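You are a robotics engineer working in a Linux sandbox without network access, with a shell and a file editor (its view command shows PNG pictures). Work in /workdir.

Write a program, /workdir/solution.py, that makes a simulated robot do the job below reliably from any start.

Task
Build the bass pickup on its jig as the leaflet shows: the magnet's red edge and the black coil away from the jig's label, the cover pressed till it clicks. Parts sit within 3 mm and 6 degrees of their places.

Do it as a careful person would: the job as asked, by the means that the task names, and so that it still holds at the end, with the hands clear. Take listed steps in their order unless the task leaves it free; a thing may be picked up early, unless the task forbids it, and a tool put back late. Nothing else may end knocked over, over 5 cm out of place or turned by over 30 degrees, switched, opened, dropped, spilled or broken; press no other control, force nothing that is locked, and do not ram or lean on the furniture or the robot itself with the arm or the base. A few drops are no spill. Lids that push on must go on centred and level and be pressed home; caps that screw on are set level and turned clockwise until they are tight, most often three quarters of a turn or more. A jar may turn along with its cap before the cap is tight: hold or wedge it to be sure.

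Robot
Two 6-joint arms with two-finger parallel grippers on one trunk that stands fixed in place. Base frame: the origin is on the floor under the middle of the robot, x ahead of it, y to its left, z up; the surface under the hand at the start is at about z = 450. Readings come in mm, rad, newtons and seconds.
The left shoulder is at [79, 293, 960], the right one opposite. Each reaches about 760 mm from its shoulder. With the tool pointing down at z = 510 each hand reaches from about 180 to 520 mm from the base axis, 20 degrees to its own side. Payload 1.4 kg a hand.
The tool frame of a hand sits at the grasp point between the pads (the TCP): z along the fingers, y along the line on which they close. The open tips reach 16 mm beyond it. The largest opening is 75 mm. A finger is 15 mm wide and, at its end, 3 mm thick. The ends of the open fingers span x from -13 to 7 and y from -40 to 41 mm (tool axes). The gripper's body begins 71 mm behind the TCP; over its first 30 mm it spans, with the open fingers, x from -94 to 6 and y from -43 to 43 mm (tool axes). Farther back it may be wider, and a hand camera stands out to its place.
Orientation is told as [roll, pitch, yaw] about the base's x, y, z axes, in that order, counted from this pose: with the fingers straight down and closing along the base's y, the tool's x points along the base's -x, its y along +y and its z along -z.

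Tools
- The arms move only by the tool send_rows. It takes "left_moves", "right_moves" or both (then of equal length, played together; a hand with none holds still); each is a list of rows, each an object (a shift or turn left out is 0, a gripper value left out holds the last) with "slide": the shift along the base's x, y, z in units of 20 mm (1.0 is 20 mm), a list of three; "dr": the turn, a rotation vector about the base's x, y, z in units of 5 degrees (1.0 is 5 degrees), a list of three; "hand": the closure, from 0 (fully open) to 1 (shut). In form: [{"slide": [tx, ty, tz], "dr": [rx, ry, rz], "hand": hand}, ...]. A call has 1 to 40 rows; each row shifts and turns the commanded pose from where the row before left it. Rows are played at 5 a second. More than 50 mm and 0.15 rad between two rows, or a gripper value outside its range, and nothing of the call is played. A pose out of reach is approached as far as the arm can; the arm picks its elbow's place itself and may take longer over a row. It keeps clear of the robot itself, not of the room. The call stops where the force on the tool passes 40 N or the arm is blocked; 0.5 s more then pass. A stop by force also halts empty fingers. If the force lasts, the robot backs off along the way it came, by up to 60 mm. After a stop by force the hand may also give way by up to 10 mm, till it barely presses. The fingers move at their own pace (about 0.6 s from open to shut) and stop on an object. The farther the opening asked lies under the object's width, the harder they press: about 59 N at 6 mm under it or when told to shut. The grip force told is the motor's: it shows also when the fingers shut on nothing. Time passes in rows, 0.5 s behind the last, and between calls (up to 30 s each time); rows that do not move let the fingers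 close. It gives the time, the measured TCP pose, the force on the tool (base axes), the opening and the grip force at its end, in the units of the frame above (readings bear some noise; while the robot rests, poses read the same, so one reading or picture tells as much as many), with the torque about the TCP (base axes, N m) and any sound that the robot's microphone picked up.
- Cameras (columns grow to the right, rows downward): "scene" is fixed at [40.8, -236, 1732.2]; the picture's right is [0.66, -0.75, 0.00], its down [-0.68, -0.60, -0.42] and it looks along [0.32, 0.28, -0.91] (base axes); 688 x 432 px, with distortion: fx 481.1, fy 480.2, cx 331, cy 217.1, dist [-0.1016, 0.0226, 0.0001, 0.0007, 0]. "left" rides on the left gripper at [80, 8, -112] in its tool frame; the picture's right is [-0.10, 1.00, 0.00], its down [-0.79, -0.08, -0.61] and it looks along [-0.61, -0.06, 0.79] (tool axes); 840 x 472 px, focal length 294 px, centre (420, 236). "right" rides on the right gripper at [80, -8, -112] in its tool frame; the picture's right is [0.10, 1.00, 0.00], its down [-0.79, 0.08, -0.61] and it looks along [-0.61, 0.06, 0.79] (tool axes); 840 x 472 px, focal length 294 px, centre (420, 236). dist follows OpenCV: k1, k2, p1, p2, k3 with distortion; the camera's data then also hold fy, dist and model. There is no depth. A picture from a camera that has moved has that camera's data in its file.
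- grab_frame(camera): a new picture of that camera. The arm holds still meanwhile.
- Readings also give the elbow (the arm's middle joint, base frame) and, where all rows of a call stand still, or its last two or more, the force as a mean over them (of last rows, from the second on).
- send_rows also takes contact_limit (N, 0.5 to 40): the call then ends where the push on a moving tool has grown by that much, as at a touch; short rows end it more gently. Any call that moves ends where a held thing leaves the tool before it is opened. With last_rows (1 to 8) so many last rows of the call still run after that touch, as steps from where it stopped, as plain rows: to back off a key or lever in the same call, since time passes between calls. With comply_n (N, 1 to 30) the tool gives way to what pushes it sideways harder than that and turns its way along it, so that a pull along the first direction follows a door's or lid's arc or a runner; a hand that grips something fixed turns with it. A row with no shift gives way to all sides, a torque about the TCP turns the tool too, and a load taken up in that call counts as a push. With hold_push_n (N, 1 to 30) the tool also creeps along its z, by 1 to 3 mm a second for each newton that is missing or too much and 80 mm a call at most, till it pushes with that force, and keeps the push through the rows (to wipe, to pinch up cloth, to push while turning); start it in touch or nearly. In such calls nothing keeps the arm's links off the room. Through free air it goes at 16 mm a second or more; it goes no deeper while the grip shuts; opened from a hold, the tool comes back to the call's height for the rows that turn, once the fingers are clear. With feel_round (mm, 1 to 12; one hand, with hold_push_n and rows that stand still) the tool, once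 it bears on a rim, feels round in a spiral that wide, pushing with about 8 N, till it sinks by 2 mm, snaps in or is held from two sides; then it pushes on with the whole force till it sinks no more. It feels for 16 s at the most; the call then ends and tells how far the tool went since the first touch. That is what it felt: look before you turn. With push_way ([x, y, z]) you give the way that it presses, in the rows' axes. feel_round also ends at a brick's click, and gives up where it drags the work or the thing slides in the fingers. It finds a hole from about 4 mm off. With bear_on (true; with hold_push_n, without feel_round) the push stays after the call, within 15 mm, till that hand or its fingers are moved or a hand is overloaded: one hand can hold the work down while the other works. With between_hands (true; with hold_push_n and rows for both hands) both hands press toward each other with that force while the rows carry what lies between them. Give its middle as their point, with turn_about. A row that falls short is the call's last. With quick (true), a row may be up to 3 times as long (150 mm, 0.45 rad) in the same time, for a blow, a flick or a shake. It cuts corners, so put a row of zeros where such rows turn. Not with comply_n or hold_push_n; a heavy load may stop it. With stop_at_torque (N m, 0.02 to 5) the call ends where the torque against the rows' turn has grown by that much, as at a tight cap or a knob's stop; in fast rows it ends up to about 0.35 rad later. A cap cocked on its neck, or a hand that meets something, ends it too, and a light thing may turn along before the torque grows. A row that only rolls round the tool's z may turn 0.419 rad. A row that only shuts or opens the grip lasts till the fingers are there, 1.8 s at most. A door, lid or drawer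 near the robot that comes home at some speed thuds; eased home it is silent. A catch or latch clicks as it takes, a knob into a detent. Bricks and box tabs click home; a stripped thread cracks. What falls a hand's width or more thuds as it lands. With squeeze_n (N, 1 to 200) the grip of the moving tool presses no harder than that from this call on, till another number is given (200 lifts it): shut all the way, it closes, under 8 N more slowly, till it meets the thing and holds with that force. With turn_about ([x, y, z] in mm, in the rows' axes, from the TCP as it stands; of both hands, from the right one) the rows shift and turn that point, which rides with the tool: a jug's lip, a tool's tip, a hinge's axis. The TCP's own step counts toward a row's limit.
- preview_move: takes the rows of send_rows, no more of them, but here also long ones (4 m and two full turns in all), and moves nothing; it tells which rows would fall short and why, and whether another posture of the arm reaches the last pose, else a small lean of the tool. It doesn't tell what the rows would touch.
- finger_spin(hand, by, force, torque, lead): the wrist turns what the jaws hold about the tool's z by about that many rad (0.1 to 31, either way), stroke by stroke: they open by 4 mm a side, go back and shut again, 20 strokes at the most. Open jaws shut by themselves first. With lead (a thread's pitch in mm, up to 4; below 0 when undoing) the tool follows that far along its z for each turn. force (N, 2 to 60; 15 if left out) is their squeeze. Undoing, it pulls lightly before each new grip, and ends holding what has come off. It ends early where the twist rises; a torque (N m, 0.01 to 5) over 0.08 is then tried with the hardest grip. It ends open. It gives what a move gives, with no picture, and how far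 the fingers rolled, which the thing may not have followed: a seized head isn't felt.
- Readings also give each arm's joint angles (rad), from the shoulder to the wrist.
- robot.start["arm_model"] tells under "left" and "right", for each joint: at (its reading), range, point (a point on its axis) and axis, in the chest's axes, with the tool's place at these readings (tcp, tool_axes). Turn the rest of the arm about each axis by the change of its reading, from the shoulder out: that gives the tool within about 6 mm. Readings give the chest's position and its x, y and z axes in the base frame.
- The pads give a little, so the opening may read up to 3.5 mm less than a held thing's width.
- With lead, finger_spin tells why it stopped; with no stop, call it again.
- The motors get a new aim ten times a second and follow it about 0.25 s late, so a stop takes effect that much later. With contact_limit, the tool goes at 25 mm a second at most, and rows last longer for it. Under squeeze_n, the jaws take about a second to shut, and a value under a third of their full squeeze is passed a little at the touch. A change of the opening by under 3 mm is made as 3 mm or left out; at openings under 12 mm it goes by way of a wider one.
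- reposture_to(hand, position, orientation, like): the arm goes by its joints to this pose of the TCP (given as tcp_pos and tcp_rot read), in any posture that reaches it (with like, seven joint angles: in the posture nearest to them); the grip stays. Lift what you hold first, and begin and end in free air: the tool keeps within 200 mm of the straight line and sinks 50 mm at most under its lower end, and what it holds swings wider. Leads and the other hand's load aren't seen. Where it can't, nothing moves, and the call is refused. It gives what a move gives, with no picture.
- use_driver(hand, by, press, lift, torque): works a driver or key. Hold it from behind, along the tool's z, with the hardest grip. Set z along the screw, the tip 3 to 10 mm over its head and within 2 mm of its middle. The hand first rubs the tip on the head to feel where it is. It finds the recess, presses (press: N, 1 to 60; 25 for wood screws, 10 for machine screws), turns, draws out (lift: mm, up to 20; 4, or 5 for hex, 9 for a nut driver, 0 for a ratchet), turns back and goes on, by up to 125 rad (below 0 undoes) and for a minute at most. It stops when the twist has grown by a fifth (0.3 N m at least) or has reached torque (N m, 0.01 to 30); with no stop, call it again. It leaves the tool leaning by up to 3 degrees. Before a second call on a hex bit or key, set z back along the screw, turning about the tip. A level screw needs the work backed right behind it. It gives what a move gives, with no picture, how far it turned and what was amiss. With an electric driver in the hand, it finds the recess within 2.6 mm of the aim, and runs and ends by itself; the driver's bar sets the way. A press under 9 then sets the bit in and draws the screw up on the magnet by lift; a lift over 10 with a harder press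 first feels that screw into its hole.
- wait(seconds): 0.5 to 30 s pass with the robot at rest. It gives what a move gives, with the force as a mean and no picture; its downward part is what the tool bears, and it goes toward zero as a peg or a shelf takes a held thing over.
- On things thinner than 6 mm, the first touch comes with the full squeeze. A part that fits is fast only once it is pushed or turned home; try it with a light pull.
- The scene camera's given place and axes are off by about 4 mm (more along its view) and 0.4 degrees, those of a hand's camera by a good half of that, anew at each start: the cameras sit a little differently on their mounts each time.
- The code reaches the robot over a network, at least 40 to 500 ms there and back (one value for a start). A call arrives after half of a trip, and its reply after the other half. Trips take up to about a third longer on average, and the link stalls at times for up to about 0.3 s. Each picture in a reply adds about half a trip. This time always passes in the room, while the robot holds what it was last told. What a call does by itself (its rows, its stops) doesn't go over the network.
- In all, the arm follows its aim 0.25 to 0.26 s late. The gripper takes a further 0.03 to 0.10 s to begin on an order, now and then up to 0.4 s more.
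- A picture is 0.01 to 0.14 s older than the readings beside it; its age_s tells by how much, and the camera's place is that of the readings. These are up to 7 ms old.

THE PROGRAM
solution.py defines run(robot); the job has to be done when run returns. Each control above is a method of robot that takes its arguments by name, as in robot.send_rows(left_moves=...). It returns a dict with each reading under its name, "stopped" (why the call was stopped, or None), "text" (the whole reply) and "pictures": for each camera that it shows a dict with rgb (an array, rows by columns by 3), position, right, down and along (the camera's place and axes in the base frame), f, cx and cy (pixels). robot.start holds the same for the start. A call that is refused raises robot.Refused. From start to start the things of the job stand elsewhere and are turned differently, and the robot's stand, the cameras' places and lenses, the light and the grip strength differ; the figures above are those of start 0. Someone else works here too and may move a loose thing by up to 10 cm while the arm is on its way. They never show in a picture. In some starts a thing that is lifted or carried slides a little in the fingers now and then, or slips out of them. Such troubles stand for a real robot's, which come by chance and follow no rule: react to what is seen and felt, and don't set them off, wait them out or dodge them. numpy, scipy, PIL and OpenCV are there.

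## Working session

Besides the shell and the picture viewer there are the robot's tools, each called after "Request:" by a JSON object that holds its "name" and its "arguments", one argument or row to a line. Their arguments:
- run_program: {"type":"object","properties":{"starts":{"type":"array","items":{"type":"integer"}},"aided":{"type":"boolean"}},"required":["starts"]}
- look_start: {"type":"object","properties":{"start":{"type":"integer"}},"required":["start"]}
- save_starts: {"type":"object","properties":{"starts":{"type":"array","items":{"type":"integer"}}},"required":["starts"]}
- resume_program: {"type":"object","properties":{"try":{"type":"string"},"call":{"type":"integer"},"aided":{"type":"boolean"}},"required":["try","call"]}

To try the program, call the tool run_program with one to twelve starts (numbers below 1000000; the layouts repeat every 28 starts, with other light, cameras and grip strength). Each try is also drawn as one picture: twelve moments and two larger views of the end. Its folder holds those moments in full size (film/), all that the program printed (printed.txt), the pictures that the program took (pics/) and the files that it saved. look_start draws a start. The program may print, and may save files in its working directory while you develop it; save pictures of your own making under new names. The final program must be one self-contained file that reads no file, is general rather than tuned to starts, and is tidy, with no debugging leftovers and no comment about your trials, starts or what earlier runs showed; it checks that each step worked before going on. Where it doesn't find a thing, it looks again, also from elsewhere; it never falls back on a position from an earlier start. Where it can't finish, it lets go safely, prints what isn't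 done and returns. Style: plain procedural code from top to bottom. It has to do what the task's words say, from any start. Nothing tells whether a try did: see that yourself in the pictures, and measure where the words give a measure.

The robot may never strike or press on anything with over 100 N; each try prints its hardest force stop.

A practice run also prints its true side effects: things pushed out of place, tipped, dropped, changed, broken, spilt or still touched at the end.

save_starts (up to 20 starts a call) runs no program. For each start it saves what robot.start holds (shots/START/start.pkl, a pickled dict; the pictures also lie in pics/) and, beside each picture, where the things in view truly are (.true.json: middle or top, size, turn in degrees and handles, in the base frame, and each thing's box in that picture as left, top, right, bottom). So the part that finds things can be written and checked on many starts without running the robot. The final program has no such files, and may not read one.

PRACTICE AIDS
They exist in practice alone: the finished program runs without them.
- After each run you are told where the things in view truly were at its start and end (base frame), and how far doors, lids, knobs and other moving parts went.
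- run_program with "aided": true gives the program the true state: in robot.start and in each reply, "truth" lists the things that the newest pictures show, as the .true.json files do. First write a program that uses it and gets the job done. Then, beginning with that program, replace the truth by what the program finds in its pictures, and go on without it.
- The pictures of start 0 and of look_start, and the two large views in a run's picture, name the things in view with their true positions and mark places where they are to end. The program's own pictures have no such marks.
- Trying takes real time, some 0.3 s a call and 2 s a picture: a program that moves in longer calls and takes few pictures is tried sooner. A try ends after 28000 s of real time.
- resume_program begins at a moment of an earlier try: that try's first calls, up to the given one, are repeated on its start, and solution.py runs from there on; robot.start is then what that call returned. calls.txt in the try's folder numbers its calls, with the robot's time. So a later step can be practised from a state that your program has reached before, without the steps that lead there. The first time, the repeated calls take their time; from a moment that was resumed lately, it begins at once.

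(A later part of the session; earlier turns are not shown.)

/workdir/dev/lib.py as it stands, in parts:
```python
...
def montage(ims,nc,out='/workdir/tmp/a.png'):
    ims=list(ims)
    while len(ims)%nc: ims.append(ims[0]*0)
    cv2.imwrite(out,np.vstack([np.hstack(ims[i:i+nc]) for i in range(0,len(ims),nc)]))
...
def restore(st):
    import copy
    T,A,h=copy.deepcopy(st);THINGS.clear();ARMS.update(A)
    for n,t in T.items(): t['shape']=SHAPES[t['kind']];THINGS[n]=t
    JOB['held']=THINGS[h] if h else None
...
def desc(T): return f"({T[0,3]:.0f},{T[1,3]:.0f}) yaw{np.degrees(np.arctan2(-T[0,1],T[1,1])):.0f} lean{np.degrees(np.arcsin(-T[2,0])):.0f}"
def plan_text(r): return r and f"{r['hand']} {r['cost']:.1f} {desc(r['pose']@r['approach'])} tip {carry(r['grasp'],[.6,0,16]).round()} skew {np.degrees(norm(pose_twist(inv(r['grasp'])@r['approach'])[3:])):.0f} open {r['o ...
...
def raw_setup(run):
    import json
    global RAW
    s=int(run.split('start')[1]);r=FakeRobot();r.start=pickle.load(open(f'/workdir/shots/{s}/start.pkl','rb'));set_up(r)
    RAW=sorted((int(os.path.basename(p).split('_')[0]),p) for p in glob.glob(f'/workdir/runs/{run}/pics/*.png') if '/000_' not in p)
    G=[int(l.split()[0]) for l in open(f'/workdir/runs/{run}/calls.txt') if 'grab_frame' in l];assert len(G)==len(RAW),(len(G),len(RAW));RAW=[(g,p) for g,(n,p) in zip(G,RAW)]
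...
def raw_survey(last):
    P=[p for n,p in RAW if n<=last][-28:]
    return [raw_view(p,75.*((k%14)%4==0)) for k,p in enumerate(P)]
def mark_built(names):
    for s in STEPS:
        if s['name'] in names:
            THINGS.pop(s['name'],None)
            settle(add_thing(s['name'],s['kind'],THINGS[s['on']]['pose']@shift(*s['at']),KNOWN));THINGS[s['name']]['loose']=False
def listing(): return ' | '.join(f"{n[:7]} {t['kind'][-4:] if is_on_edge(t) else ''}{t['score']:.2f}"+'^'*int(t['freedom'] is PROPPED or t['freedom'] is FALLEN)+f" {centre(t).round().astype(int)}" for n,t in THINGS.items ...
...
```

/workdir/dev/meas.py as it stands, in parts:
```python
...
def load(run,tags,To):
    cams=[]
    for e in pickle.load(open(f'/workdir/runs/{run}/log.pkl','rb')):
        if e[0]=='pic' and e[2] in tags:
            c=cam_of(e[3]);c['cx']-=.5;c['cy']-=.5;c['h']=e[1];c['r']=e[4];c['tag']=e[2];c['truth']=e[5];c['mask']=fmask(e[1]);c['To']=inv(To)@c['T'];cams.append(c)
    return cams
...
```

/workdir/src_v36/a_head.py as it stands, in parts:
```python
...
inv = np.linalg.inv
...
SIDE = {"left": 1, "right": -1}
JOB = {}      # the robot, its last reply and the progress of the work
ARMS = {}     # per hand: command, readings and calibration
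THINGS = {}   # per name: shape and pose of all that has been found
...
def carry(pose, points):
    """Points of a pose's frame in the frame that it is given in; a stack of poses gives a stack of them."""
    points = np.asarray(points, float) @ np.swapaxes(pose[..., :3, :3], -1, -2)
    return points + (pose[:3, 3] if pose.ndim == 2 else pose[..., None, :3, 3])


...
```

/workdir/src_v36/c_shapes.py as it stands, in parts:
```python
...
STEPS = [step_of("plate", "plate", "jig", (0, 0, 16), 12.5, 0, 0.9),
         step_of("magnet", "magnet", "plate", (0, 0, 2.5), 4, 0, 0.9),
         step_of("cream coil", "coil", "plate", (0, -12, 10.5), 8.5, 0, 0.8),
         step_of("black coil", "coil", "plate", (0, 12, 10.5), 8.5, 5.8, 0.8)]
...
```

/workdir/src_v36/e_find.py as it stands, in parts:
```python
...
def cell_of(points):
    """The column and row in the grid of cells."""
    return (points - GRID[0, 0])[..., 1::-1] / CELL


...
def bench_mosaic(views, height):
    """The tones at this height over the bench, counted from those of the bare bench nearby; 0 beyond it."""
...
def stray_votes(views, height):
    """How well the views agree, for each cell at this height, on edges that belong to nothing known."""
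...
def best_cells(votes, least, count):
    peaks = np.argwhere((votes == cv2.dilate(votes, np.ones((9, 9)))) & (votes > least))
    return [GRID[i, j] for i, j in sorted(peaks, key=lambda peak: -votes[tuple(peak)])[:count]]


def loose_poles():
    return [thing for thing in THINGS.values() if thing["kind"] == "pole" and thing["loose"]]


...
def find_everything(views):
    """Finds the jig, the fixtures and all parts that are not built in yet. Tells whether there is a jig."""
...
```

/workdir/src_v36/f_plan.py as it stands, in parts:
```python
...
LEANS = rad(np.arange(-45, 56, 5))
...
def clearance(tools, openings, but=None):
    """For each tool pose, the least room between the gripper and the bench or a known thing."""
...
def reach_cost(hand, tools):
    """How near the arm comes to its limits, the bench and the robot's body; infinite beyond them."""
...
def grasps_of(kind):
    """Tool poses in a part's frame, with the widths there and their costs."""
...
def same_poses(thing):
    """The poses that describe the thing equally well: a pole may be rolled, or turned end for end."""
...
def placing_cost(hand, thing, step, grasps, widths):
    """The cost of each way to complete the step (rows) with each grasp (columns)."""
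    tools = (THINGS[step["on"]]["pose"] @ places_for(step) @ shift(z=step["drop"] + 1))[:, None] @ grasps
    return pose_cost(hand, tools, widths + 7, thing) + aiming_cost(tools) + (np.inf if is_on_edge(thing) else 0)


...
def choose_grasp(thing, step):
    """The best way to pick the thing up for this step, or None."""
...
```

```bash
cd /workdir && cat > tmp/t117.py <<'E'
exec(open('/workdir/dev/lib.py').read())
raw_setup('036_start117')
restore(pickle.load(open('tmp/s117.pkl','rb')))
mark_built([s['name'] for s in STEPS[:11]])
JOB['let_go']={n:THINGS[n]['pose'] for n in ('plate','magnet','cream coil','black coil')}
_fp=find_poles
def find_poles(V,w):
    vo=stray_votes(V,7);m=bench_mosaic(V,7)
    im=np.clip(np.exp(m)*135-10,0,255).astype(np.uint8)[...,::-1].copy();im2=cv2.applyColorMap(np.clip(vo*2500,0,255).astype(np.uint8),cv2.COLORMAP_INFERNO)
    im2[JOB['bare']]+=np.uint8([30,30,0])
    ims=[cv2.resize(i,None,fx=1.7,fy=1.7) for i in(im,im2)]
    for k,s in enumerate(best_cells(vo,.025,60)):
        for i in ims: cv2.circle(i,tuple(((cell_of(s)+.5)*1.7).astype(int).tolist()),7,(0,255,0) if k<24 else (255,255,0),1)
    montage([i[::-1,::-1] for i in ims],2)
find_everything(raw_survey(829))
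E
python tmp/t117.py
```

```text
(no output)
```

View /workdir/tmp/a.png

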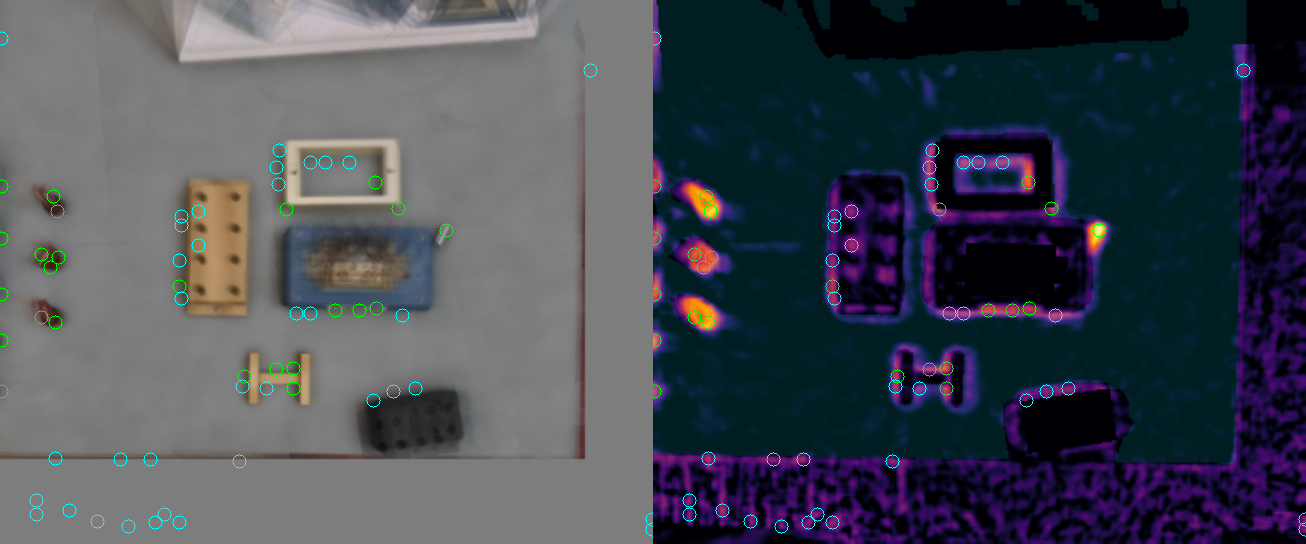

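```bash
cd /workdir && cat > tmp/t117.py <<'E'
exec(open('/workdir/dev/lib.py').read())
raw_setup('036_start117')
restore(pickle.load(open('tmp/s117.pkl','rb')))
mark_built([s['name'] for s in STEPS[:11]])
JOB['let_go']={n:THINGS[n]['pose'] for n in ('plate','magnet','cream coil','black coil')}
within_reach=lambda *a:True
for last in (680,829,887):
    V=raw_survey(last);find_everything(V);print(listing())
    t=loose_poles()[0];J=inv(THINGS['jig']['pose']);print(carry(J@t['pose'],[[0,0,0],[0,0,25]]).round(1))
    print(plan_text(choose_grasp(t,STEPS[11])))
    pickle.dump((({n:{k:v for k,v in t.items() if k!='shape'} for n,t in THINGS.items()},ARMS,None),JOB['bare']),open(f'tmp/s117_{last}.pkl','wb'))
    grasps,widths,costs=grasps_of('pole');poses=same_poses(t)
    for hand in SIDE:
        tools=(poses[:,None]@grasps);rc=reach_cost(hand,tools)
        for p in range(4):
            cl=clearance(tools[p],widths+7,None)
            on=placing_cost(hand,t,STEPS[11],grasps,widths).min(0)
            print(hand,p,[(int(round(np.degrees(LEANS[g]))),desc(tools[p,g]).split(' ',1)[1],round(float(cl[g]),1),round(float(on[g]),1)) for g in range(len(grasps)) if np.isfinite(rc[p,g])][::2])
    break
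E
python tmp/t117.py
```

```text
cover 0.75 [294 -62 752] | ring 0.79 [583  25 745] | rest 0.82 [343  99 744] | pole 1 0.33^ [514 -92 744]
[[103.3  55.4   5. ]
 [ 92.1  33.    4.3]]
None
left 0 [(-45, 'yaw-28 lean46', -5.7, 2.5)]
left 1 []
left 2 []
left 3 []
right 0 [(-45, 'yaw-28 lean46', -5.7, 2.4)]
right 1 []
right 2 []
right 3 []
```

```bash
cd /workdir && ls runs | sed 's/_.*//' | sort | uniq -c | tr '\n' ' '; echo; grep -H "LOST" runs/0[2-3]*/out.txt | cut -c6-120 | sed 's/out.txt://' | head -70; ls dev; cat dev/tip_test.py
```

```text
      1 003       1 004       1 005       1 006       1 007       2 008       3 009       1 010       4 011       1 012       1 013       2 014       6 015       1 016       1 017       1 018       1 019       4 020      12 021       9 022       1 023       1 024       1 025       1 026       9 027       1 028       1 029       9 030       9 031      10 032      11 033      12 034       8 035      12 036 
022_start21/  247  LOST magnet 0.00 [ 431.33 -161.99  792.89]
022_start3/  223  LOST plate 0.00 [419.6   68.72 774.8 ]
022_start3/  442  LOST plate 51.40 [428.63  73.08 762.64]
022_start3/  925  LOST black coil 0.00 [270.38 -98.99 791.35]
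022_start6/  380  LOST cream coil 0.00 [537.49 -89.39 784.6 ]
027_start14/  189  LOST plate 0.00 [308.25 180.77 780.1 ]
027_start5/  186  LOST plate 0.00 [407.92  52.3  802.99]
027_start5/ 1117  LOST black coil 0.00 [469.34  17.78 770.17]
027_start5/ 1782  LOST black coil 28.20 [473.25  23.08 765.8 ]
030_start16/  285  LOST magnet 0.00 [ 565.66 -120.78  792.07]
030_start25/  336  LOST cream coil 0.00 [ 397.23 -163.28  768.58]
031_start25/ 1084  LOST ring 0.00 [475.77   5.72 793.06]
033_start49/ 1168  LOST ring 0.00 [556.03 -61.43 773.73]
034_start59/  191  LOST plate 0.00 [552.3  161.52 789.94]
034_start66/ 1106  LOST ring 0.00 [464.38  53.31 792.85]
035_start2/  194  LOST plate 0.00 [316.8  243.99 771.97]
035_start2/  386  LOST plate 0.00 [379.55 205.21 806.66]
035_start27/  718  LOST cream coil 0.00 [440.18 -48.78 797.86]
brief.py
cam.py
ed.py
events.sh
ex.py
hooks.py
kin.py
lib.py
lint.py
magnets.py
meas.py
plan.py
tip_test.py
vis0.py


# ======== dev test: tip a part onto its edge once, then let the job recover
_bring=bring
def _target(): return ('magnet','magnet','cream coil','black coil')[int(abs(JOB['robot'].start['left_tcp_pos'][0])*10)%4]
def bring(step):
    if step['name']==_target() and not _FL.get('dropped'):
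        hand=fetch(step)
        if not hand: return None
        _FL['dropped']=1
        held=JOB['held'];look(hand);spots,crowd=free_spots(held);hy,top=held['shape']['size'][1:];best=[]
        for y in (-hy,hy):
            tipped=shift(y=y)@spin(0,-np.sign(y)*rad(68))@shift(y=-y)
            for lift in (1,4,7,10,14,18,22):
                tools=shift(z=lift)@spots@tipped@inv(held['grip'])
                c=pose_cost(hand,tools,held['width']+8,held)+crowd+lift/2
                best+=[(c[k],tools[k],lift) for k in np.argsort(c)[:3] if np.isfinite(c[k])]
        for c,tool,lift in sorted(best,key=lambda b:b[0]):
            if within_reach(hand,tool):
                swing_to(hand,raised(hand,tool));slide_to(hand,tool)
                JOB['let_go'][held['name']]=work_pose(hand);_p('TIPPED',held['name'],lift,work_pose(hand)[:3,3])
                set_fingers(hand,held['width']+8);JOB['held']=None
                slide_to(hand,tool_pose(hand)@shift(z=-25));slide_to(hand,raised(hand,tool_pose(hand)),5)
                return None
        set_down(hand,[held['home']]);raise SystemExit('no tip pose')
    return _bring(step)
_build=build_in
def build_in(step):
    r=_build(step)
    if r and step['name']==_target(): raise SystemExit('recovered')
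    return r
```

```bash
cd /workdir && cat dev/ed.py && grep -n '"let_go"\|grasps_of(\|known_edges(' src/*.py
```

```text
def sub(f,a,b,c=1):
    s=open(f).read()
    assert s.count(a)>=1,(f,a)
    assert c!=1 or s.count(a)==1,(f,a,s.count(a))
    open(f,'w').write(s.replace(a,b))
def between(f,a,b,new):
    s=open(f).read();i=s.index(a);j=s.index(b,i) if b else len(s)
    open(f,'w').write(s[:i]+new+s[j:])
A,B,C,D,F,P,G,J,H=['/workdir/'+x for x in 'src/a_head.py src/b_arm.py src/c_shapes.py src/d_vision.py src/e_find.py src/f_plan.py src/g_act.py src/h_job.py dev/hooks.py'.split()]
src/e_find.py:216:    if name in JOB["let_go"]:
src/e_find.py:217:        pose = JOB["let_go"][name]
src/e_find.py:233:    if name in JOB["let_go"] and kind in SHAPES:
src/e_find.py:265:    found, left = THINGS.get(step["name"]), JOB["let_go"].get(step["name"], shift())
src/e_find.py:300:def known_edges(view):
src/e_find.py:314:    return cv2.GaussianBlur(edges * (edges > 0.4) * ~known_edges(view), (0, 0), 3)
src/e_find.py:416:            view["maps"] = edge_maps({"rgb": view["rgb"], "free": view["free"] & ~known_edges(view)})
src/e_find.py:433:                JOB["let_go"][name] = THINGS.pop(name)["pose"]
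src/e_find.py:447:    for name in sorted(LOOKS, key=lambda name: name in JOB["let_go"]):
src/f_plan.py:88:def grasps_of(kind):
src/f_plan.py:153:    grasps, widths, costs = grasps_of(thing["kind"])
src/f_plan.py:187:    grasps, widths, costs = grasps_of(thing["kind"])
src/g_act.py:128:        JOB["let_go"][JOB["held"]["name"]] = work_pose(hand)
src/g_act.py:261:    JOB["let_go"][held["name"]] = work_pose(hand)
```

```bash
cd /workdir; ls; wc -l src/*.py solution.py; diff -r src src_v36; ls runs | tail -5
```

```text
__pycache__
build.sh
dev
pics
runs
shots
solution.py
src
src_v14
src_v33
src_v36
start0
tmp
    84 src/a_head.py
   337 src/b_arm.py
   145 src/c_shapes.py
   277 src/d_vision.py
   460 src/e_find.py
   238 src/f_plan.py
   334 src/g_act.py
   116 src/h_job.py
  1986 solution.py
  3977 total
diff -r src/d_vision.py src_v36/d_vision.py
65,68c65
<     """The shape's edges and the contours of its posts, as seen from a point of its frame.
< 
<     The shorter a post looks from there, the fewer points lie on its sides.
<     """
---
>     """The shape's edges and the contours of its posts, as seen from a point of its frame."""
71,73c68,69
<         way = eye - [x, y, (foot + top) / 2]
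<         toward, aside = np.arctan2(way[1], way[0]), max(norm(way[:2]), radius)
<         wide = np.arccos(radius / aside)
---
>         toward = np.arctan2(eye[1] - y, eye[0] - x)
>         wide = np.arccos(min(radius / np.hypot(eye[0] - x, eye[1] - y), 1))
76c72
<             edges.append(line(spot + (foot + 1,), spot + (top - 1,), 1.5 * norm(way) / aside))
---
>             edges.append(line(spot + (foot + 1,), spot + (top - 1,), 1.5))
79,80c75,76
<                 edges += ([arc(x, y, z, radius - 0.9), arc(x, y, z + 0.8 * inward, radius)] if open_end else
<                           [arc(x, y, z + 0.6 * inward, radius - 0.2, toward - wide, toward + wide)])
---
>                 edges.append(arc(x, y, z, radius - 0.9) if open_end else
>                              arc(x, y, z + 0.6 * inward, radius - 0.2, toward - wide, toward + wide))
036_start113
036_start114
036_start115
036_start116
036_start117
```

```bash
cd /workdir; cat src/a_head.py src/b_arm.py src/c_shapes.py
```

```text
"""Builds the bass pickup on its jig, guided by the two hand cameras.

A tour of the bench calibrates the arms on the jig and finds the parts by their colours and edges. Each part
is then picked up, steered onto its guides by sight, pressed home if need be and checked in a new picture.
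When a step fails, the bench is toured again.

Lengths are in mm, angles in rad, poses are 4x4 matrices in the base frame.
A part's own frame lies in the middle of its underside, x along its length.
"""
import cv2
import numpy as np
from scipy import fft
from scipy.linalg import block_diag
from scipy.spatial.transform import Rotation

inv = np.linalg.inv
norm = np.linalg.norm
rad = np.radians
RNG = np.random.default_rng(0)
UP = np.array([0.0, 0.0, 1.0])
BENCH_Z = 740.0
SIDE = {"left": 1, "right": -1}

JOB = {}      # the robot, its last reply and the progress of the work
ARMS = {}     # per hand: command, readings and calibration
THINGS = {}   # per name: shape and pose of all that has been found


# ---------------------------------------------------------------- geometry

def shift(x=0.0, y=0.0, z=0.0):
    pose = np.eye(4)
    pose[:3, 3] = x, y, z
    return pose


def spin(axis, angle):
    """Rotation about the x (0), y (1) or z (2) axis; angle may be an array."""
    pose = np.tile(np.eye(4), np.shape(angle) + (1, 1))
    i, j = (axis + 1) % 3, (axis + 2) % 3
    pose[..., i, i] = pose[..., j, j] = np.cos(angle)
    pose[..., j, i] = np.sin(angle)
    pose[..., i, j] = -np.sin(angle)
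    return pose


def twist_pose(twist):
    """Pose (or poses) from a shift and a rotation vector."""
    twist = np.asarray(twist, float)
    pose = np.tile(np.eye(4), twist.shape[:-1] + (1, 1))
    pose[..., :3, :3] = Rotation.from_rotvec(twist[..., 3:]).as_matrix()
    pose[..., :3, 3] = twist[..., :3]
    return pose


def pose_twist(pose):
    return np.r_[pose[:3, 3], Rotation.from_matrix(pose[:3, :3]).as_rotvec()]


def twist_map(pose):
    """The matrix that turns twists in the pose's own frame into twists in the frame that it is given in."""
    turn = pose[:3, :3]
    return np.block([[turn, np.cross(pose[:3, 3], turn.T).T], [0 * turn, turn]])


def carry(pose, points):
    """Points of a pose's frame in the frame that it is given in; a stack of poses gives a stack of them."""
    points = np.asarray(points, float) @ np.swapaxes(pose[..., :3, :3], -1, -2)
    return points + (pose[:3, 3] if pose.ndim == 2 else pose[..., None, :3, 3])


def heading(pose):
    return np.arctan2(pose[1, 0], pose[0, 0])


def on_bench(x, y, yaw=0.0, height=0.0):
    return shift(x, y, BENCH_Z + height) @ spin(2, yaw)


def spread(mm, degrees):
    """Covariance of a pose from its standard deviations (one or three each)."""
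    return np.diag(np.r_[np.ones(3) * mm, rad(np.ones(3) * degrees)] ** 2)


# ---------------------------------------------------------------- the arms

SHOULDER_OUT, UPPER_ARM, FOREARM, WRIST_LINK = 20.0, 264.0, (245.0, 60.0), 74.0
WRIST_TO_TCP = np.array([44.0, 0.0, 166.3])
JOINT_LOW = np.array([-2.58, -1.535, 0.035, -1.535, 0.035, -2.059])
JOINT_HIGH = np.array([2.58, 2.059, 3.054, 1.535, 3.106, 2.059])
POINTING_DOWN = np.diag([-1.0, 1.0, -1.0, 1.0])
FULL_OPENING = 75.0

FRICTION = rad([0.4, 0.5, 1.0, 1.25, 1.1, 0.8])         # how far a moving joint trails its command
LOAD_FRICTION = rad([0.0, 0.125, 0.0, 0.0, 0.0, 0.0])   # and how much more for each N m
DROOP = rad([0.0, 0.1, 0.3, 0.0, 0.0, 0.0])             # middle of that band
BACKLASH = rad([0.065, 0.0, 0.0, 0.0, 0.065, 0.03])     # reading less link, by the side that is driven
FLEX = np.array([0.12, 0.04, 0.04, 0.04, 0.05, 0.05])   # and by how far the command leads
STIFFNESS = np.array([80, 80, 80, 10, 10, 10])          # N m for each rad of command beyond the joint
RESTING = rad([0.2, -0.1, -0.3, 0.0, 0.37, 0.3])        # command less reading at which a joint does not creep
PULSE = np.array([1.8, 1.55, 1.5, 1.25, 1.4, 1.25])     # the least pulse that moves a joint, in units of its friction
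STEERED = np.array([0, 1, 0, 1, 1, 1])                  # the joints that make fine corrections
WRIST = np.array([0, 0, 0, 1, 1, 1])

# An arm's errors: six each of joint offsets, sag under load, camera mount and root.
USUAL_ERRORS = np.r_[np.zeros(6), rad([0, 0.06, 0.03, 0.45, 0.75, 0]), np.zeros(6), 0, 0, -1.5, 0, rad(-0.7), 0]
ERROR_SPREAD = np.r_[rad([2, 1, 1, 2.5, 2, 2]), rad([0.001, 0.06, 0.12, 0.3, 0.4, 0.001]),
                     2.2, 2.2, 2.8, rad([0.3, 0.3, 0.3]), 3, 2, 3, rad([0.25, 0.5, 0.001])]


def arm_root(hand, as_read=False):
    return ARMS[hand]["root"] @ twist_pose(ARMS[hand]["errors"][18:] * (not as_read))


def arm_chain(hand, q, as_read=False):
    """Tool pose at joint angles q (or a stack of them), with a point on each joint's axis and the axis."""
    side, q = SIDE[hand], np.transpose(q)
    links = ((arm_root(hand, as_read), 2, q[0]),
             (shift(SHOULDER_OUT), 1, q[1]),
             (shift(z=UPPER_ARM), 1, q[2] - np.pi / 2),
             (shift(FOREARM[0], 0, FOREARM[1]), 1, q[3]),
             (shift(WRIST_LINK), 2, side * (q[4] - np.pi / 2)),
             (np.eye(4), 0, q[5]))
    pose, points, axes = np.eye(4), [], []
    for link, axis, angle in links:
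        pose = pose @ link @ spin(axis, angle)
        points.append(pose[..., :3, 3])
        axes.append(pose[..., :3, axis])
    axes[4] = axes[4] * side
    return pose @ spin(1, np.pi / 2) @ shift(*WRIST_TO_TCP), np.array(points), np.array(axes)


def tool_at(hand, q, as_read=False):
    return arm_chain(hand, q, as_read)[0]


def joints_for(hand, pose, as_read=False):
    """Joint angles for one tool pose or a stack of them; NaN where out of reach."""
    pose = inv(arm_root(hand, as_read)) @ pose
    turn = pose[..., :3, :3]
    wrist = pose[..., :3, 3] - turn @ WRIST_TO_TCP
    swing = np.arctan2(wrist[..., 1], wrist[..., 0])
    local = spin(2, -swing)[..., :3, :3] @ turn
    sideways = np.arcsin(np.clip(local[..., 1, 2], -1, 1))
    pitch = np.arctan2(-local[..., 2, 2], local[..., 0, 2])
    rest = (spin(2, -sideways) @ spin(1, -pitch))[..., :3, :3] @ local
    roll = np.arctan2(rest[..., 2, 1], rest[..., 1, 1])
    out = np.hypot(wrist[..., 0], wrist[..., 1]) - SHOULDER_OUT - WRIST_LINK * np.cos(pitch)
    up = wrist[..., 2] + WRIST_LINK * np.sin(pitch)
    span = np.hypot(out, up)
    cosine = (UPPER_ARM ** 2 + span ** 2 - norm(FOREARM) ** 2) / (2 * UPPER_ARM * span)
    shoulder = np.arctan2(out, up) - np.arccos(np.where(abs(cosine) <= 1, cosine, np.nan))
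    forearm = np.arctan2(FOREARM[1], FOREARM[0]) - np.arctan2(
        up - UPPER_ARM * np.cos(shoulder), out - UPPER_ARM * np.sin(shoulder))
    return np.stack([swing, shoulder, forearm - shoulder + np.pi / 2, pitch - forearm,
                     np.pi / 2 + SIDE[hand] * sideways, roll], -1)


def joint_room(q):
    """Angle left to the nearest joint limit or to the stretched elbow; -1 out of reach."""
    room = np.minimum(q - JOINT_LOW, JOINT_HIGH - q).min(-1)
    return np.nan_to_num(np.minimum(room, (q[..., 2] - 0.45) / 2), nan=-1.0)


def gravity_load(hand, q):
    """Weight moment on each joint, in N m."""
    pose, points, axes = arm_chain(hand, q)
    masses = ((1, 1.4, (points[1] + points[2]) / 2), (2, 1.0, (points[2] + points[3]) / 2),
              (3, 0.45, points[4]), (5, 0.8, carry(pose, [-35, 0, -100])))
    load = np.zeros(6)
    for joint, mass, centre in masses:
        moment = np.cross(centre - points[:joint + 1], -0.00981 * mass * UP)
        load[:joint + 1] += (moment * axes[:joint + 1]).sum(1)
    return load


def joint_error(hand, q):
    """True joint angles less those that are read, as far as calibrated."""
    errors = ARMS[hand]["errors"]
    return errors[:6] + errors[6:12] * gravity_load(hand, q)


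def pose_as_read(hand, tools):
    """What the robot would read with its tool truly at this pose, or at a stack of them."""
    return tool_at(hand, joints_for(hand, tools) - joint_error(hand, ARMS[hand]["q"]), True)


def pose_from(position, angles):
    """A tool pose from the way in which the robot tells it."""
    pose = shift(*position)
    pose[:3, :3] = Rotation.from_euler("xyz", angles).as_matrix()
    return pose @ POINTING_DOWN


def friction(hand, q):
    return FRICTION + LOAD_FRICTION * abs(gravity_load(hand, q))


def read_joints(reply, hand):
    """The joint angles as read, refined by the tool's position, which is told more finely."""
    q = np.delete(reply[hand + "_joint angles"], 2) * [-SIDE[hand], 1, 1, 1, 1, -SIDE[hand]]
    tool, points, axes = arm_chain(hand, q, True)
    return q + np.linalg.pinv(np.cross(axes, tool[:3, 3] - points).T) @ (reply[hand + "_tcp_pos"] - tool[:3, 3])


def listen(reply):
    JOB["clicked"] |= any(sound in reply["text"] for sound in ("click", "snap"))


def take_readings(reply):
    """Stores each arm's joint angles, freed of the give between motor and link."""
    JOB["reply"] = reply
    listen(reply)
    for hand, arm in ARMS.items():
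        q = read_joints(reply, hand)
        lead = arm["command"] - q
        arm["q"] = q - BACKLASH * np.tanh(lead / (0.1 * FRICTION)) - FLEX * lead
        arm["opening"] = reply[hand + "_opening"]


def true_joints(hand):
    arm = ARMS[hand]
    return arm["q"] + joint_error(hand, arm["q"]) + arm["bias"]


def tool_pose(hand):
    return tool_at(hand, true_joints(hand))


def set_up(robot):
    JOB.clear()
    THINGS.clear()
    JOB.update(robot=robot, held=None, clicked=False, pressed=None, misses=[], setbacks=0, let_go={})
    start = robot.start
    for hand in SIDE:
        points = np.array(start["arm_model"][hand]["point"]) + start["chest position"]
        ARMS[hand] = {"root": shift(points[0, 0], points[0, 1], points[1, 2]), "errors": USUAL_ERRORS,
                      "bias": np.zeros(6), "pulse": np.tile(PULSE, (2, 1))}
        ARMS[hand]["command"] = read_joints(start, hand)
        tool = pose_from(start[hand + "_tcp_pos"], start[hand + "_tcp_rot"])
        ARMS[hand]["mount"] = inv(tool) @ camera_pose(start["pictures"][hand])
    take_readings(start)
    reset_commands()


# ---------------------------------------------------------------- motion

def row_between(first, second):
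    """The row from one pose to another, in the steps of 0.1 mm and 0.01 degrees in which rows are played."""
    turn = Rotation.from_matrix(second[:3, :3] @ first[:3, :3].T).as_rotvec(degrees=True)
    return {"slide": ((second - first)[:3, 3].round(1) / 20).tolist(), "dr": (turn.round(2) / 5).tolist()}


def after_row(pose, row):
    turned = twist_pose(np.r_[0, 0, 0, rad(row["dr"]) * 5]) @ pose
    turned[:3, 3] = pose[:3, 3] + np.array(row["slide"]) * 20
    return turned


def row_size(row):
    """A row's length as a share of the longest that is played."""
    return max(norm(row["slide"]) * 20 / 49, rad(norm(row["dr"]) * 5) / 0.147)


def reset_commands():
    """Sets each arm's command, which is unknown at the start and after a stop, to a pose just above the arm's."""
    robot = JOB["robot"]
    for hand, arm in ARMS.items():
        reply = JOB["reply"]
        position, angles = np.array(reply[hand + "_tcp_pos"]), reply[hand + "_tcp_rot"]
        try:
            reply = robot.reposture_to(hand=hand, position=(position + 3 * UP).tolist(), orientation=list(angles))
            position = position + 3 * UP
        except robot.Refused:
            pass
        arm["sent"] = pose_from(position, angles)
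        q = joints_for(hand, arm["sent"], True)
        arm["rest"] = arm["command"] = np.where(np.isnan(q), read_joints(reply, hand), q)
        take_readings(reply)


def play(hand, commands, opening=None):
    """Sends joint commands, in one row each or as many as it takes. Tells whether all were played."""
    arm = ARMS[hand]
    steps, last = [], arm["command"]
    for command in commands:
        command = np.clip(command, JOINT_LOW + 0.01, JOINT_HIGH - 0.01)
        command[2] = max(command[2], 0.36)
        count = 1 + int(1.1 * row_size(row_between(tool_at(hand, last), tool_at(hand, command))))
        steps += list(np.linspace(last, command, count + 1)[1:])
        last = command
    for first in range(0, len(steps), 40):
        rows = []
        for command in steps[first:first + 40]:
            rows.append(row_between(arm["sent"], tool_at(hand, command, True)))
            arm.update(command=command, sent=after_row(arm["sent"], rows[-1]))
        if opening is not None:
            rows[0]["hand"] = float(np.clip(1 - opening / FULL_OPENING, 0, 1))
        reply = JOB["robot"].send_rows(**{hand + "_moves": rows})
        take_readings(reply)
        if reply["stopped"] or "out of reach" in reply["text"]:
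            reset_commands()
            return False
    return True


def set_fingers(hand, opening):
    play(hand, [ARMS[hand]["command"]] * 6, opening)


def follow(hand, path, opening=None):
    """Moves along true joint angles, leading each joint by its friction, and lets the joints rest."""
    arm = ARMS[hand]
    if np.isnan(path).any():
        return False
    path = np.array([arm["q"]] + [q - joint_error(hand, q) - arm["bias"] for q in path])
    leads = np.clip(np.diff(path, axis=0) * len(path) / rad(0.3), -1, 1) * friction(hand, path[-1])
    commands = [path[0] - DROOP + 0.9 * leads[0]] + list(path[1:] - DROOP + leads)
    arm["rest"] = path[-1] + RESTING
    return play(hand, commands + [commands[-1]] * 2 + [(commands[-1] + arm["rest"]) / 2, arm["rest"]], opening)


def slide_to(hand, pose, step=3.0):
    """Moves the tool along a straight line, by about step mm a row."""
    here = tool_pose(hand)
    way = pose_twist(inv(here) @ pose)
    count = 2 + int((norm(way[:3]) + 100 * norm(way[3:])) / step)
    return follow(hand, joints_for(hand, here @ twist_pose(np.linspace(0, 1, count + 1)[1:, None] * way)))


def nudge(hand, change):
    """Turns joints by fractions of a degree with one short pulse, and learns how strong a pulse they need."""
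    arm = ARMS[hand]
    before, way, band = arm["q"], np.sign(change), friction(hand, arm["q"])
    index = (way > 0).astype(int), np.arange(6)
    pulse = before + way * (arm["pulse"][index] * band + 2.2 * abs(change)) - DROOP
    rest = np.where(way, before + change / 2 + RESTING, arm["rest"])
    play(hand, [np.where(way, pulse, rest), rest, rest])
    arm["rest"] = np.where(way, arm["q"] + RESTING, arm["rest"])
    arm["pulse"][index] += np.clip(way * (change - (arm["q"] - before)) / band, -0.12, 0.12)
    arm["pulse"] = np.clip(arm["pulse"], PULSE - 0.5, PULSE + 0.9)


def work_frame():
    """What is being steered, in the tool's frame: the held thing, or else the fingertips."""
    return JOB["held"]["grip"] if JOB["held"] else shift(z=FINGER_TIP)


def work_pose(hand):
    return tool_pose(hand) @ work_frame()


def joint_effects(hand, q):
    """How the work frame moves with each joint: along x, y and z, and about the upright."""
    tool, points, axes = arm_chain(hand, q)
    return np.c_[np.cross(axes, (tool @ work_frame())[:3, 3] - points), axes[:, 2]]


def dip(hand, depth):
    """Lowers the work frame, or raises it, by the shoulder alone. Tells whether it went that far."""
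    arm, way = ARMS[hand], np.sign(depth)
    goal, per_mm = work_pose(hand)[2, 3] - depth, -1 / joint_effects(hand, true_joints(hand))[1, 2]
    command = arm["rest"].copy()
    command[1] = arm["q"][1] - DROOP[1] + 0.6 * way * friction(hand, arm["q"])[1]
    for _ in range(int(abs(depth) / 1.5) + 9):
        command[1] += 1.5 * way * per_mm
        if not play(hand, np.linspace(arm["command"], command, 3)[1:]):
            return False
        arrived = way * (work_pose(hand)[2, 3] - goal) < 0
        if arrived:
            break
    command[1] = arm["q"][1] + RESTING[1]
    arm["rest"] = command
    play(hand, np.linspace(arm["command"], command, 4)[1:])
    return arrived


def wrist_move(hand, q, way):
    """The turns of the wrist's joints that take the work frame sideways, and how far it rises by them."""
    effects = joint_effects(hand, q)[3:]
    change = np.linalg.solve(effects[:, [0, 1, 3]].T, np.r_[way[:2], 0])
    return change, change @ effects[:, 2]


def draw(hand, way):
    """Draws the work frame sideways by the wrist alone, which then goes on pulling at what has stopped it."""
    arm = ARMS[hand]
    change = wrist_move(hand, true_joints(hand), way)[0]
    arm["rest"] = arm["rest"].copy()
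    arm["rest"][3:] = arm["q"][3:] + change + np.sign(change) * FRICTION[3:]
    play(hand, np.linspace(arm["command"], arm["rest"], 9)[1:])


def press(hand, force):
    """Pushes straight down, harder and harder, until just after a click or up to the force; then lets up."""
    arm = ARMS[hand]
    start, rest = work_pose(hand), arm["rest"]
    for push in np.arange(4, force + 1, 3):
        heard = JOB["clicked"]
        torques = -push / 1000 * joint_effects(hand, true_joints(hand))[:, 2]
        lead = torques / STIFFNESS
        command = rest + lead + np.clip(lead, -FRICTION, FRICTION) * (abs(torques) > 1)
        if not play(hand, list(np.linspace(arm["command"], command, 4)[1:]) + [command]):
            return
        if heard and push > 15 or norm((work_pose(hand) - start)[:2, 3]) > 8:
            break
    play(hand, np.linspace(arm["command"], rest, 7)[1:])


def hand_pose(x, y, z, yaw, lean):
    """Tool pose whose camera looks toward yaw, the hand leaning back by lean."""
    return shift(x, y, z) @ spin(2, yaw) @ spin(1, -lean) @ POINTING_DOWN


def camera_pose(picture):
    axes = np.array([picture["right"], picture["down"], picture["along"]]).T
    pose = shift(*picture["position"])
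    pose[:3, :3] = Rotation.from_matrix(axes).as_matrix()
    return pose


# ---------------------------------------------------------------- shapes
# Edges are rows of a point and a direction, boxes rows of two corners,
# posts rows of x, y, foot, top and radius.

def line(start, end, step=3.0):
    start, end = np.array(start, float), np.array(end, float)
    count = max(2, int(norm(end - start) / step))
    share = (np.arange(count)[:, None] + 1) / (count + 1)
    return np.hstack([start + share * (end - start), np.tile((end - start) / norm(end - start), (count, 1))])


def arc(x, y, z, radius, first=0.0, last=2 * np.pi, step=2.2):
    count = max(2, int(radius * (last - first) / step + 2.5))
    angle = first + (np.arange(count) + 0.5) / count * (last - first)
    c, s = np.cos(angle), np.sin(angle)
    return np.c_[x + radius * c, y + radius * s, np.full(count, z), -s, c, np.zeros(count)]


def outline(half_x, half_y, z, corner=0.0, x=0.0, y=0.0):
    a, b = half_x - corner, half_y - corner
    edges = [line((x - a, y + s * half_y, z), (x + a, y + s * half_y, z)) for s in (-1, 1)]
    edges += [line((x + s * half_x, y - b, z), (x + s * half_x, y + b, z), 2.0) for s in (-1, 1)]
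    if corner > 2:
        edges += [arc(x + i * a, y + j * b, z, corner, k * np.pi / 2, (k + 1) * np.pi / 2)
                  for k, (i, j) in enumerate(((1, 1), (-1, 1), (-1, -1), (1, -1)))]
    return np.vstack(edges)


def block_edges(half_x, half_y, foot, top, x=0.0, y=0.0):
    uprights = [line((x + i * half_x, y + j * half_y, foot), (x + i * half_x, y + j * half_y, top))
                for i in (-1, 1) for j in (-1, 1) if top - foot > 5]
    return np.vstack([outline(half_x, half_y, z, 0, x, y) for z in (foot, top)] + uprights)


def box(half_x, half_y, foot, top, x=0.0, y=0.0):
    return [x - half_x, y - half_y, foot, x + half_x, y + half_y, top]


def box_corners(boxes, margin=0.0):
    boxes = np.array(boxes, float) + np.repeat([-margin, margin], 3)
    return boxes[:, [[i, j, k] for i in (0, 3) for j in (1, 4) for k in (2, 5)]]


def shape_of(edges, boxes, posts=()):
    boxes = np.array(boxes, float)
    return {"edges": np.vstack(edges), "boxes": boxes, "posts": list(posts),
            "size": boxes[:, 3:].max(0)}


def on_edge(shape):
    """The shape of a part that stands on one of its long sides."""
    _, half_y, top = shape["size"]
    pose = shift(0, top / 2, half_y) @ spin(0, np.pi / 2)
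    corners = carry(pose, box_corners(shape["boxes"]))
    return shape_of([np.c_[carry(pose, shape["edges"][:, :3]), shape["edges"][:, 3:] @ pose[:3, :3].T]],
                    np.c_[corners.min(1), corners.max(1)])


POLE_RADIUS, POLE_HEIGHT = 4.8, 25.0
POLE_HOLES = (-28.5, -9.5, 9.5, 28.5)
BOTH = (-1, 1)
NO_EDGES = np.zeros((0, 6))

SHAPES = {
    "jig": shape_of(
        [block_edges(85, 45, 0, 16)] + [arc(i * 76.5, j * 36.5, 17, 3.4) for i in BOTH for j in BOTH],
        [box(85, 45, 0, 16)], [(i * 57, 0, 16, 24, 2) for i in BOTH]),
    "plate": shape_of(
        [block_edges(50, 28, 0, 2.5)] + [block_edges(7, 13, 0, 2.5, x=i * 57) for i in BOTH]
        + [arc(i * 57, 0, 2.5, 2.4) for i in BOTH] + [block_edges(44, 3, 2.5, 10.5, y=j * 21) for j in BOTH],
        [box(50.1, 28, 0, 2.6), box(64, 13, 0, 2.6)] + [box(44, 3, 2.5, 10.5, y=j * 21) for j in BOTH]
        + [box(2.5, 1.5, 2.5, 6, i * 19, j * 9) for i in BOTH for j in BOTH]
        + [box(1.3, 1.3, 2.5, 18, i * 40, j * 12) for i in BOTH for j in BOTH],
        [(i * 40, j * 12, 3.5, 16, 2) for i in BOTH for j in BOTH]),
    "magnet": shape_of([block_edges(36, 6.5, 0, 8), line((-36, 2, 8), (36, 2, 8))], [box(36, 6.5, 0, 8)]),
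    "coil": shape_of(
        [outline(45, 11.5, z, 6.5) for z in (0, 12)] + [arc(x, 0, 12, 4.9) for x in POLE_HOLES]
        + [arc(i * 40, 0, 12, 2.2) for i in BOTH],
        [box(45, 5, 0, 12), box(38.5, 11.5, 0, 12), box(43, 9.5, 0, 12)]),
    "pole": shape_of([NO_EDGES], [box(POLE_RADIUS, POLE_RADIUS, 0, POLE_HEIGHT)],
                     [(0, 0, 0, POLE_HEIGHT, POLE_RADIUS)]),
    "cover": shape_of(
        [outline(50, 28, z, 2) for z in (0, 23)] + [arc(x, j * 12, 23, 5.5) for x in POLE_HOLES for j in BOTH],
        [box(50, 28, 0, 23)]),
    "ring": shape_of(
        [outline(66, 37, z, 4) for z in (0, 11)] + [block_edges(50.5, 28.5, 0, 11)]
        + [arc(i * 57, 0, 11, 2.5) for i in BOTH],
        [box(7.75, 37, 0, 11, x=i * 58.25) for i in BOTH] + [box(66, 4.25, 0, 11, y=j * 32.75) for j in BOTH]),
    "rack": shape_of(
        [outline(68, 34, 12), outline(80, 34, 0)] + [outline(6, 34, 4, x=i * 74) for i in BOTH]
        + [arc(i * 74, 0, 5, 3.2) for i in BOTH] + [arc(x, j * 20, 12, 5.1) for x in (-54, -18, 18, 54) for j in BOTH],
        [box(68, 34, 0, 12), box(80, 34, 0, 4)]),
    "rest": shape_of(
        [block_edges(5, 30, 0, 8, x=i * 30) for i in BOTH] + [outline(25, 6, 4)],
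        [box(5, 30, 0, 8, x=i * 30) for i in BOTH] + [box(26, 6, 0, 4)]),
    "leaflet": shape_of([NO_EDGES], [box(5, 400, 0, 330, x=5)]),
}
SHAPES.update({kind + " on edge": on_edge(SHAPES[kind]) for kind in ("magnet", "coil", "cover")})

# How parts are gripped: points between the fingertips, the fingers' heading there, the width, a cost.
GRIPS = {
    "plate": [(x, 0, 4.5, 0, 48, (x / 22) ** 2) for x in (-32, -20, -10, 0, 10, 20, 32)]
    + [(x, j * 21, 5.5, 0, 6, 1 + (x / 22) ** 2) for x in (-29, -8, 0, 8, 29) for j in BOTH],
    "magnet": [(x, 0, 2, 0, 13, (x / 14) ** 2) for x in (-28, -19, -10, -4, 0, 4, 10, 19, 28)],
    "coil": [(x, 0, z, 0, 23, (x / 22) ** 2 + z / 10) for x in (-32, -20, -10, 0, 10, 20, 32) for z in (2.5, 7)],
    "pole": [(0, 0, 14.5, 0, 2 * POLE_RADIUS, 0)],
    "cover": [(x, 0, z, 0, 56, (x / 22) ** 2 + z / 10) for x in (-36, -22, -10, 0, 10, 22, 36) for z in (7, 15)],
    "ring": [(x, j * 32.75, z, 0, 8.5, (x / 22) ** 2 + z / 10)
             for x in (-36, -22, -10, 0, 10, 22, 36) for j in BOTH for z in (2, 6)]
    + [(i * 58.25, y, 2, np.pi / 2, 15.5, 1 + (y / 22) ** 2) for i in BOTH for y in (-14, 0, 14)],
    "magnet on edge": [(x, 0, 5, 0, 8, (x / 22) ** 2) for x in (-20, -10, 0, 10, 20)],
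    "coil on edge": [(x, 0, 12, 0, 12, (x / 22) ** 2) for x in (-20, -10, 0, 10, 20)],
    "cover on edge": [(x, 0, 44, 0, 23, (x / 22) ** 2) for x in (-20, -10, 0, 10, 20)],
}


# ---------------------------------------------------------------- the leaflet's steps

def step_of(name, kind, on, at, entry, drop, tolerance):
    """A part goes to a place on another.

    Its guides begin at the height entry and take it within the tolerance; it is let go at the height drop.
    """
    return {"name": name, "kind": kind, "on": on, "at": at, "entry": entry, "drop": drop, "tolerance": tolerance}


STEPS = [step_of("plate", "plate", "jig", (0, 0, 16), 12.5, 0, 0.9),
         step_of("magnet", "magnet", "plate", (0, 0, 2.5), 4, 0, 0.9),
         step_of("cream coil", "coil", "plate", (0, -12, 10.5), 8.5, 0, 0.8),
         step_of("black coil", "coil", "plate", (0, 12, 10.5), 8.5, 5.8, 0.8)]
STEPS += [step_of(f"pole in hole {k + 1} of the {coil}", "pole", coil, (x, 0, -8), 20, 12, 0.5)
          for coil in ("black coil", "cream coil") for k, x in enumerate(POLE_HOLES)]
STEPS += [step_of("cover", "cover", "plate", (0, 0, 2.5), 20, 4, 1.0),
          step_of("ring", "ring", "cover", (0, 0, 0), 23, 18, 1.5)]
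PUSHES = {"plate": 7, "coil": 7, "pole": 7, "cover": 34, "ring": 10}   # how hard a part may be pressed home


def done(step):
    return step["name"] in THINGS and not THINGS[step["name"]]["loose"]


def steps_left():
    return [step for step in STEPS if not done(step)]
```

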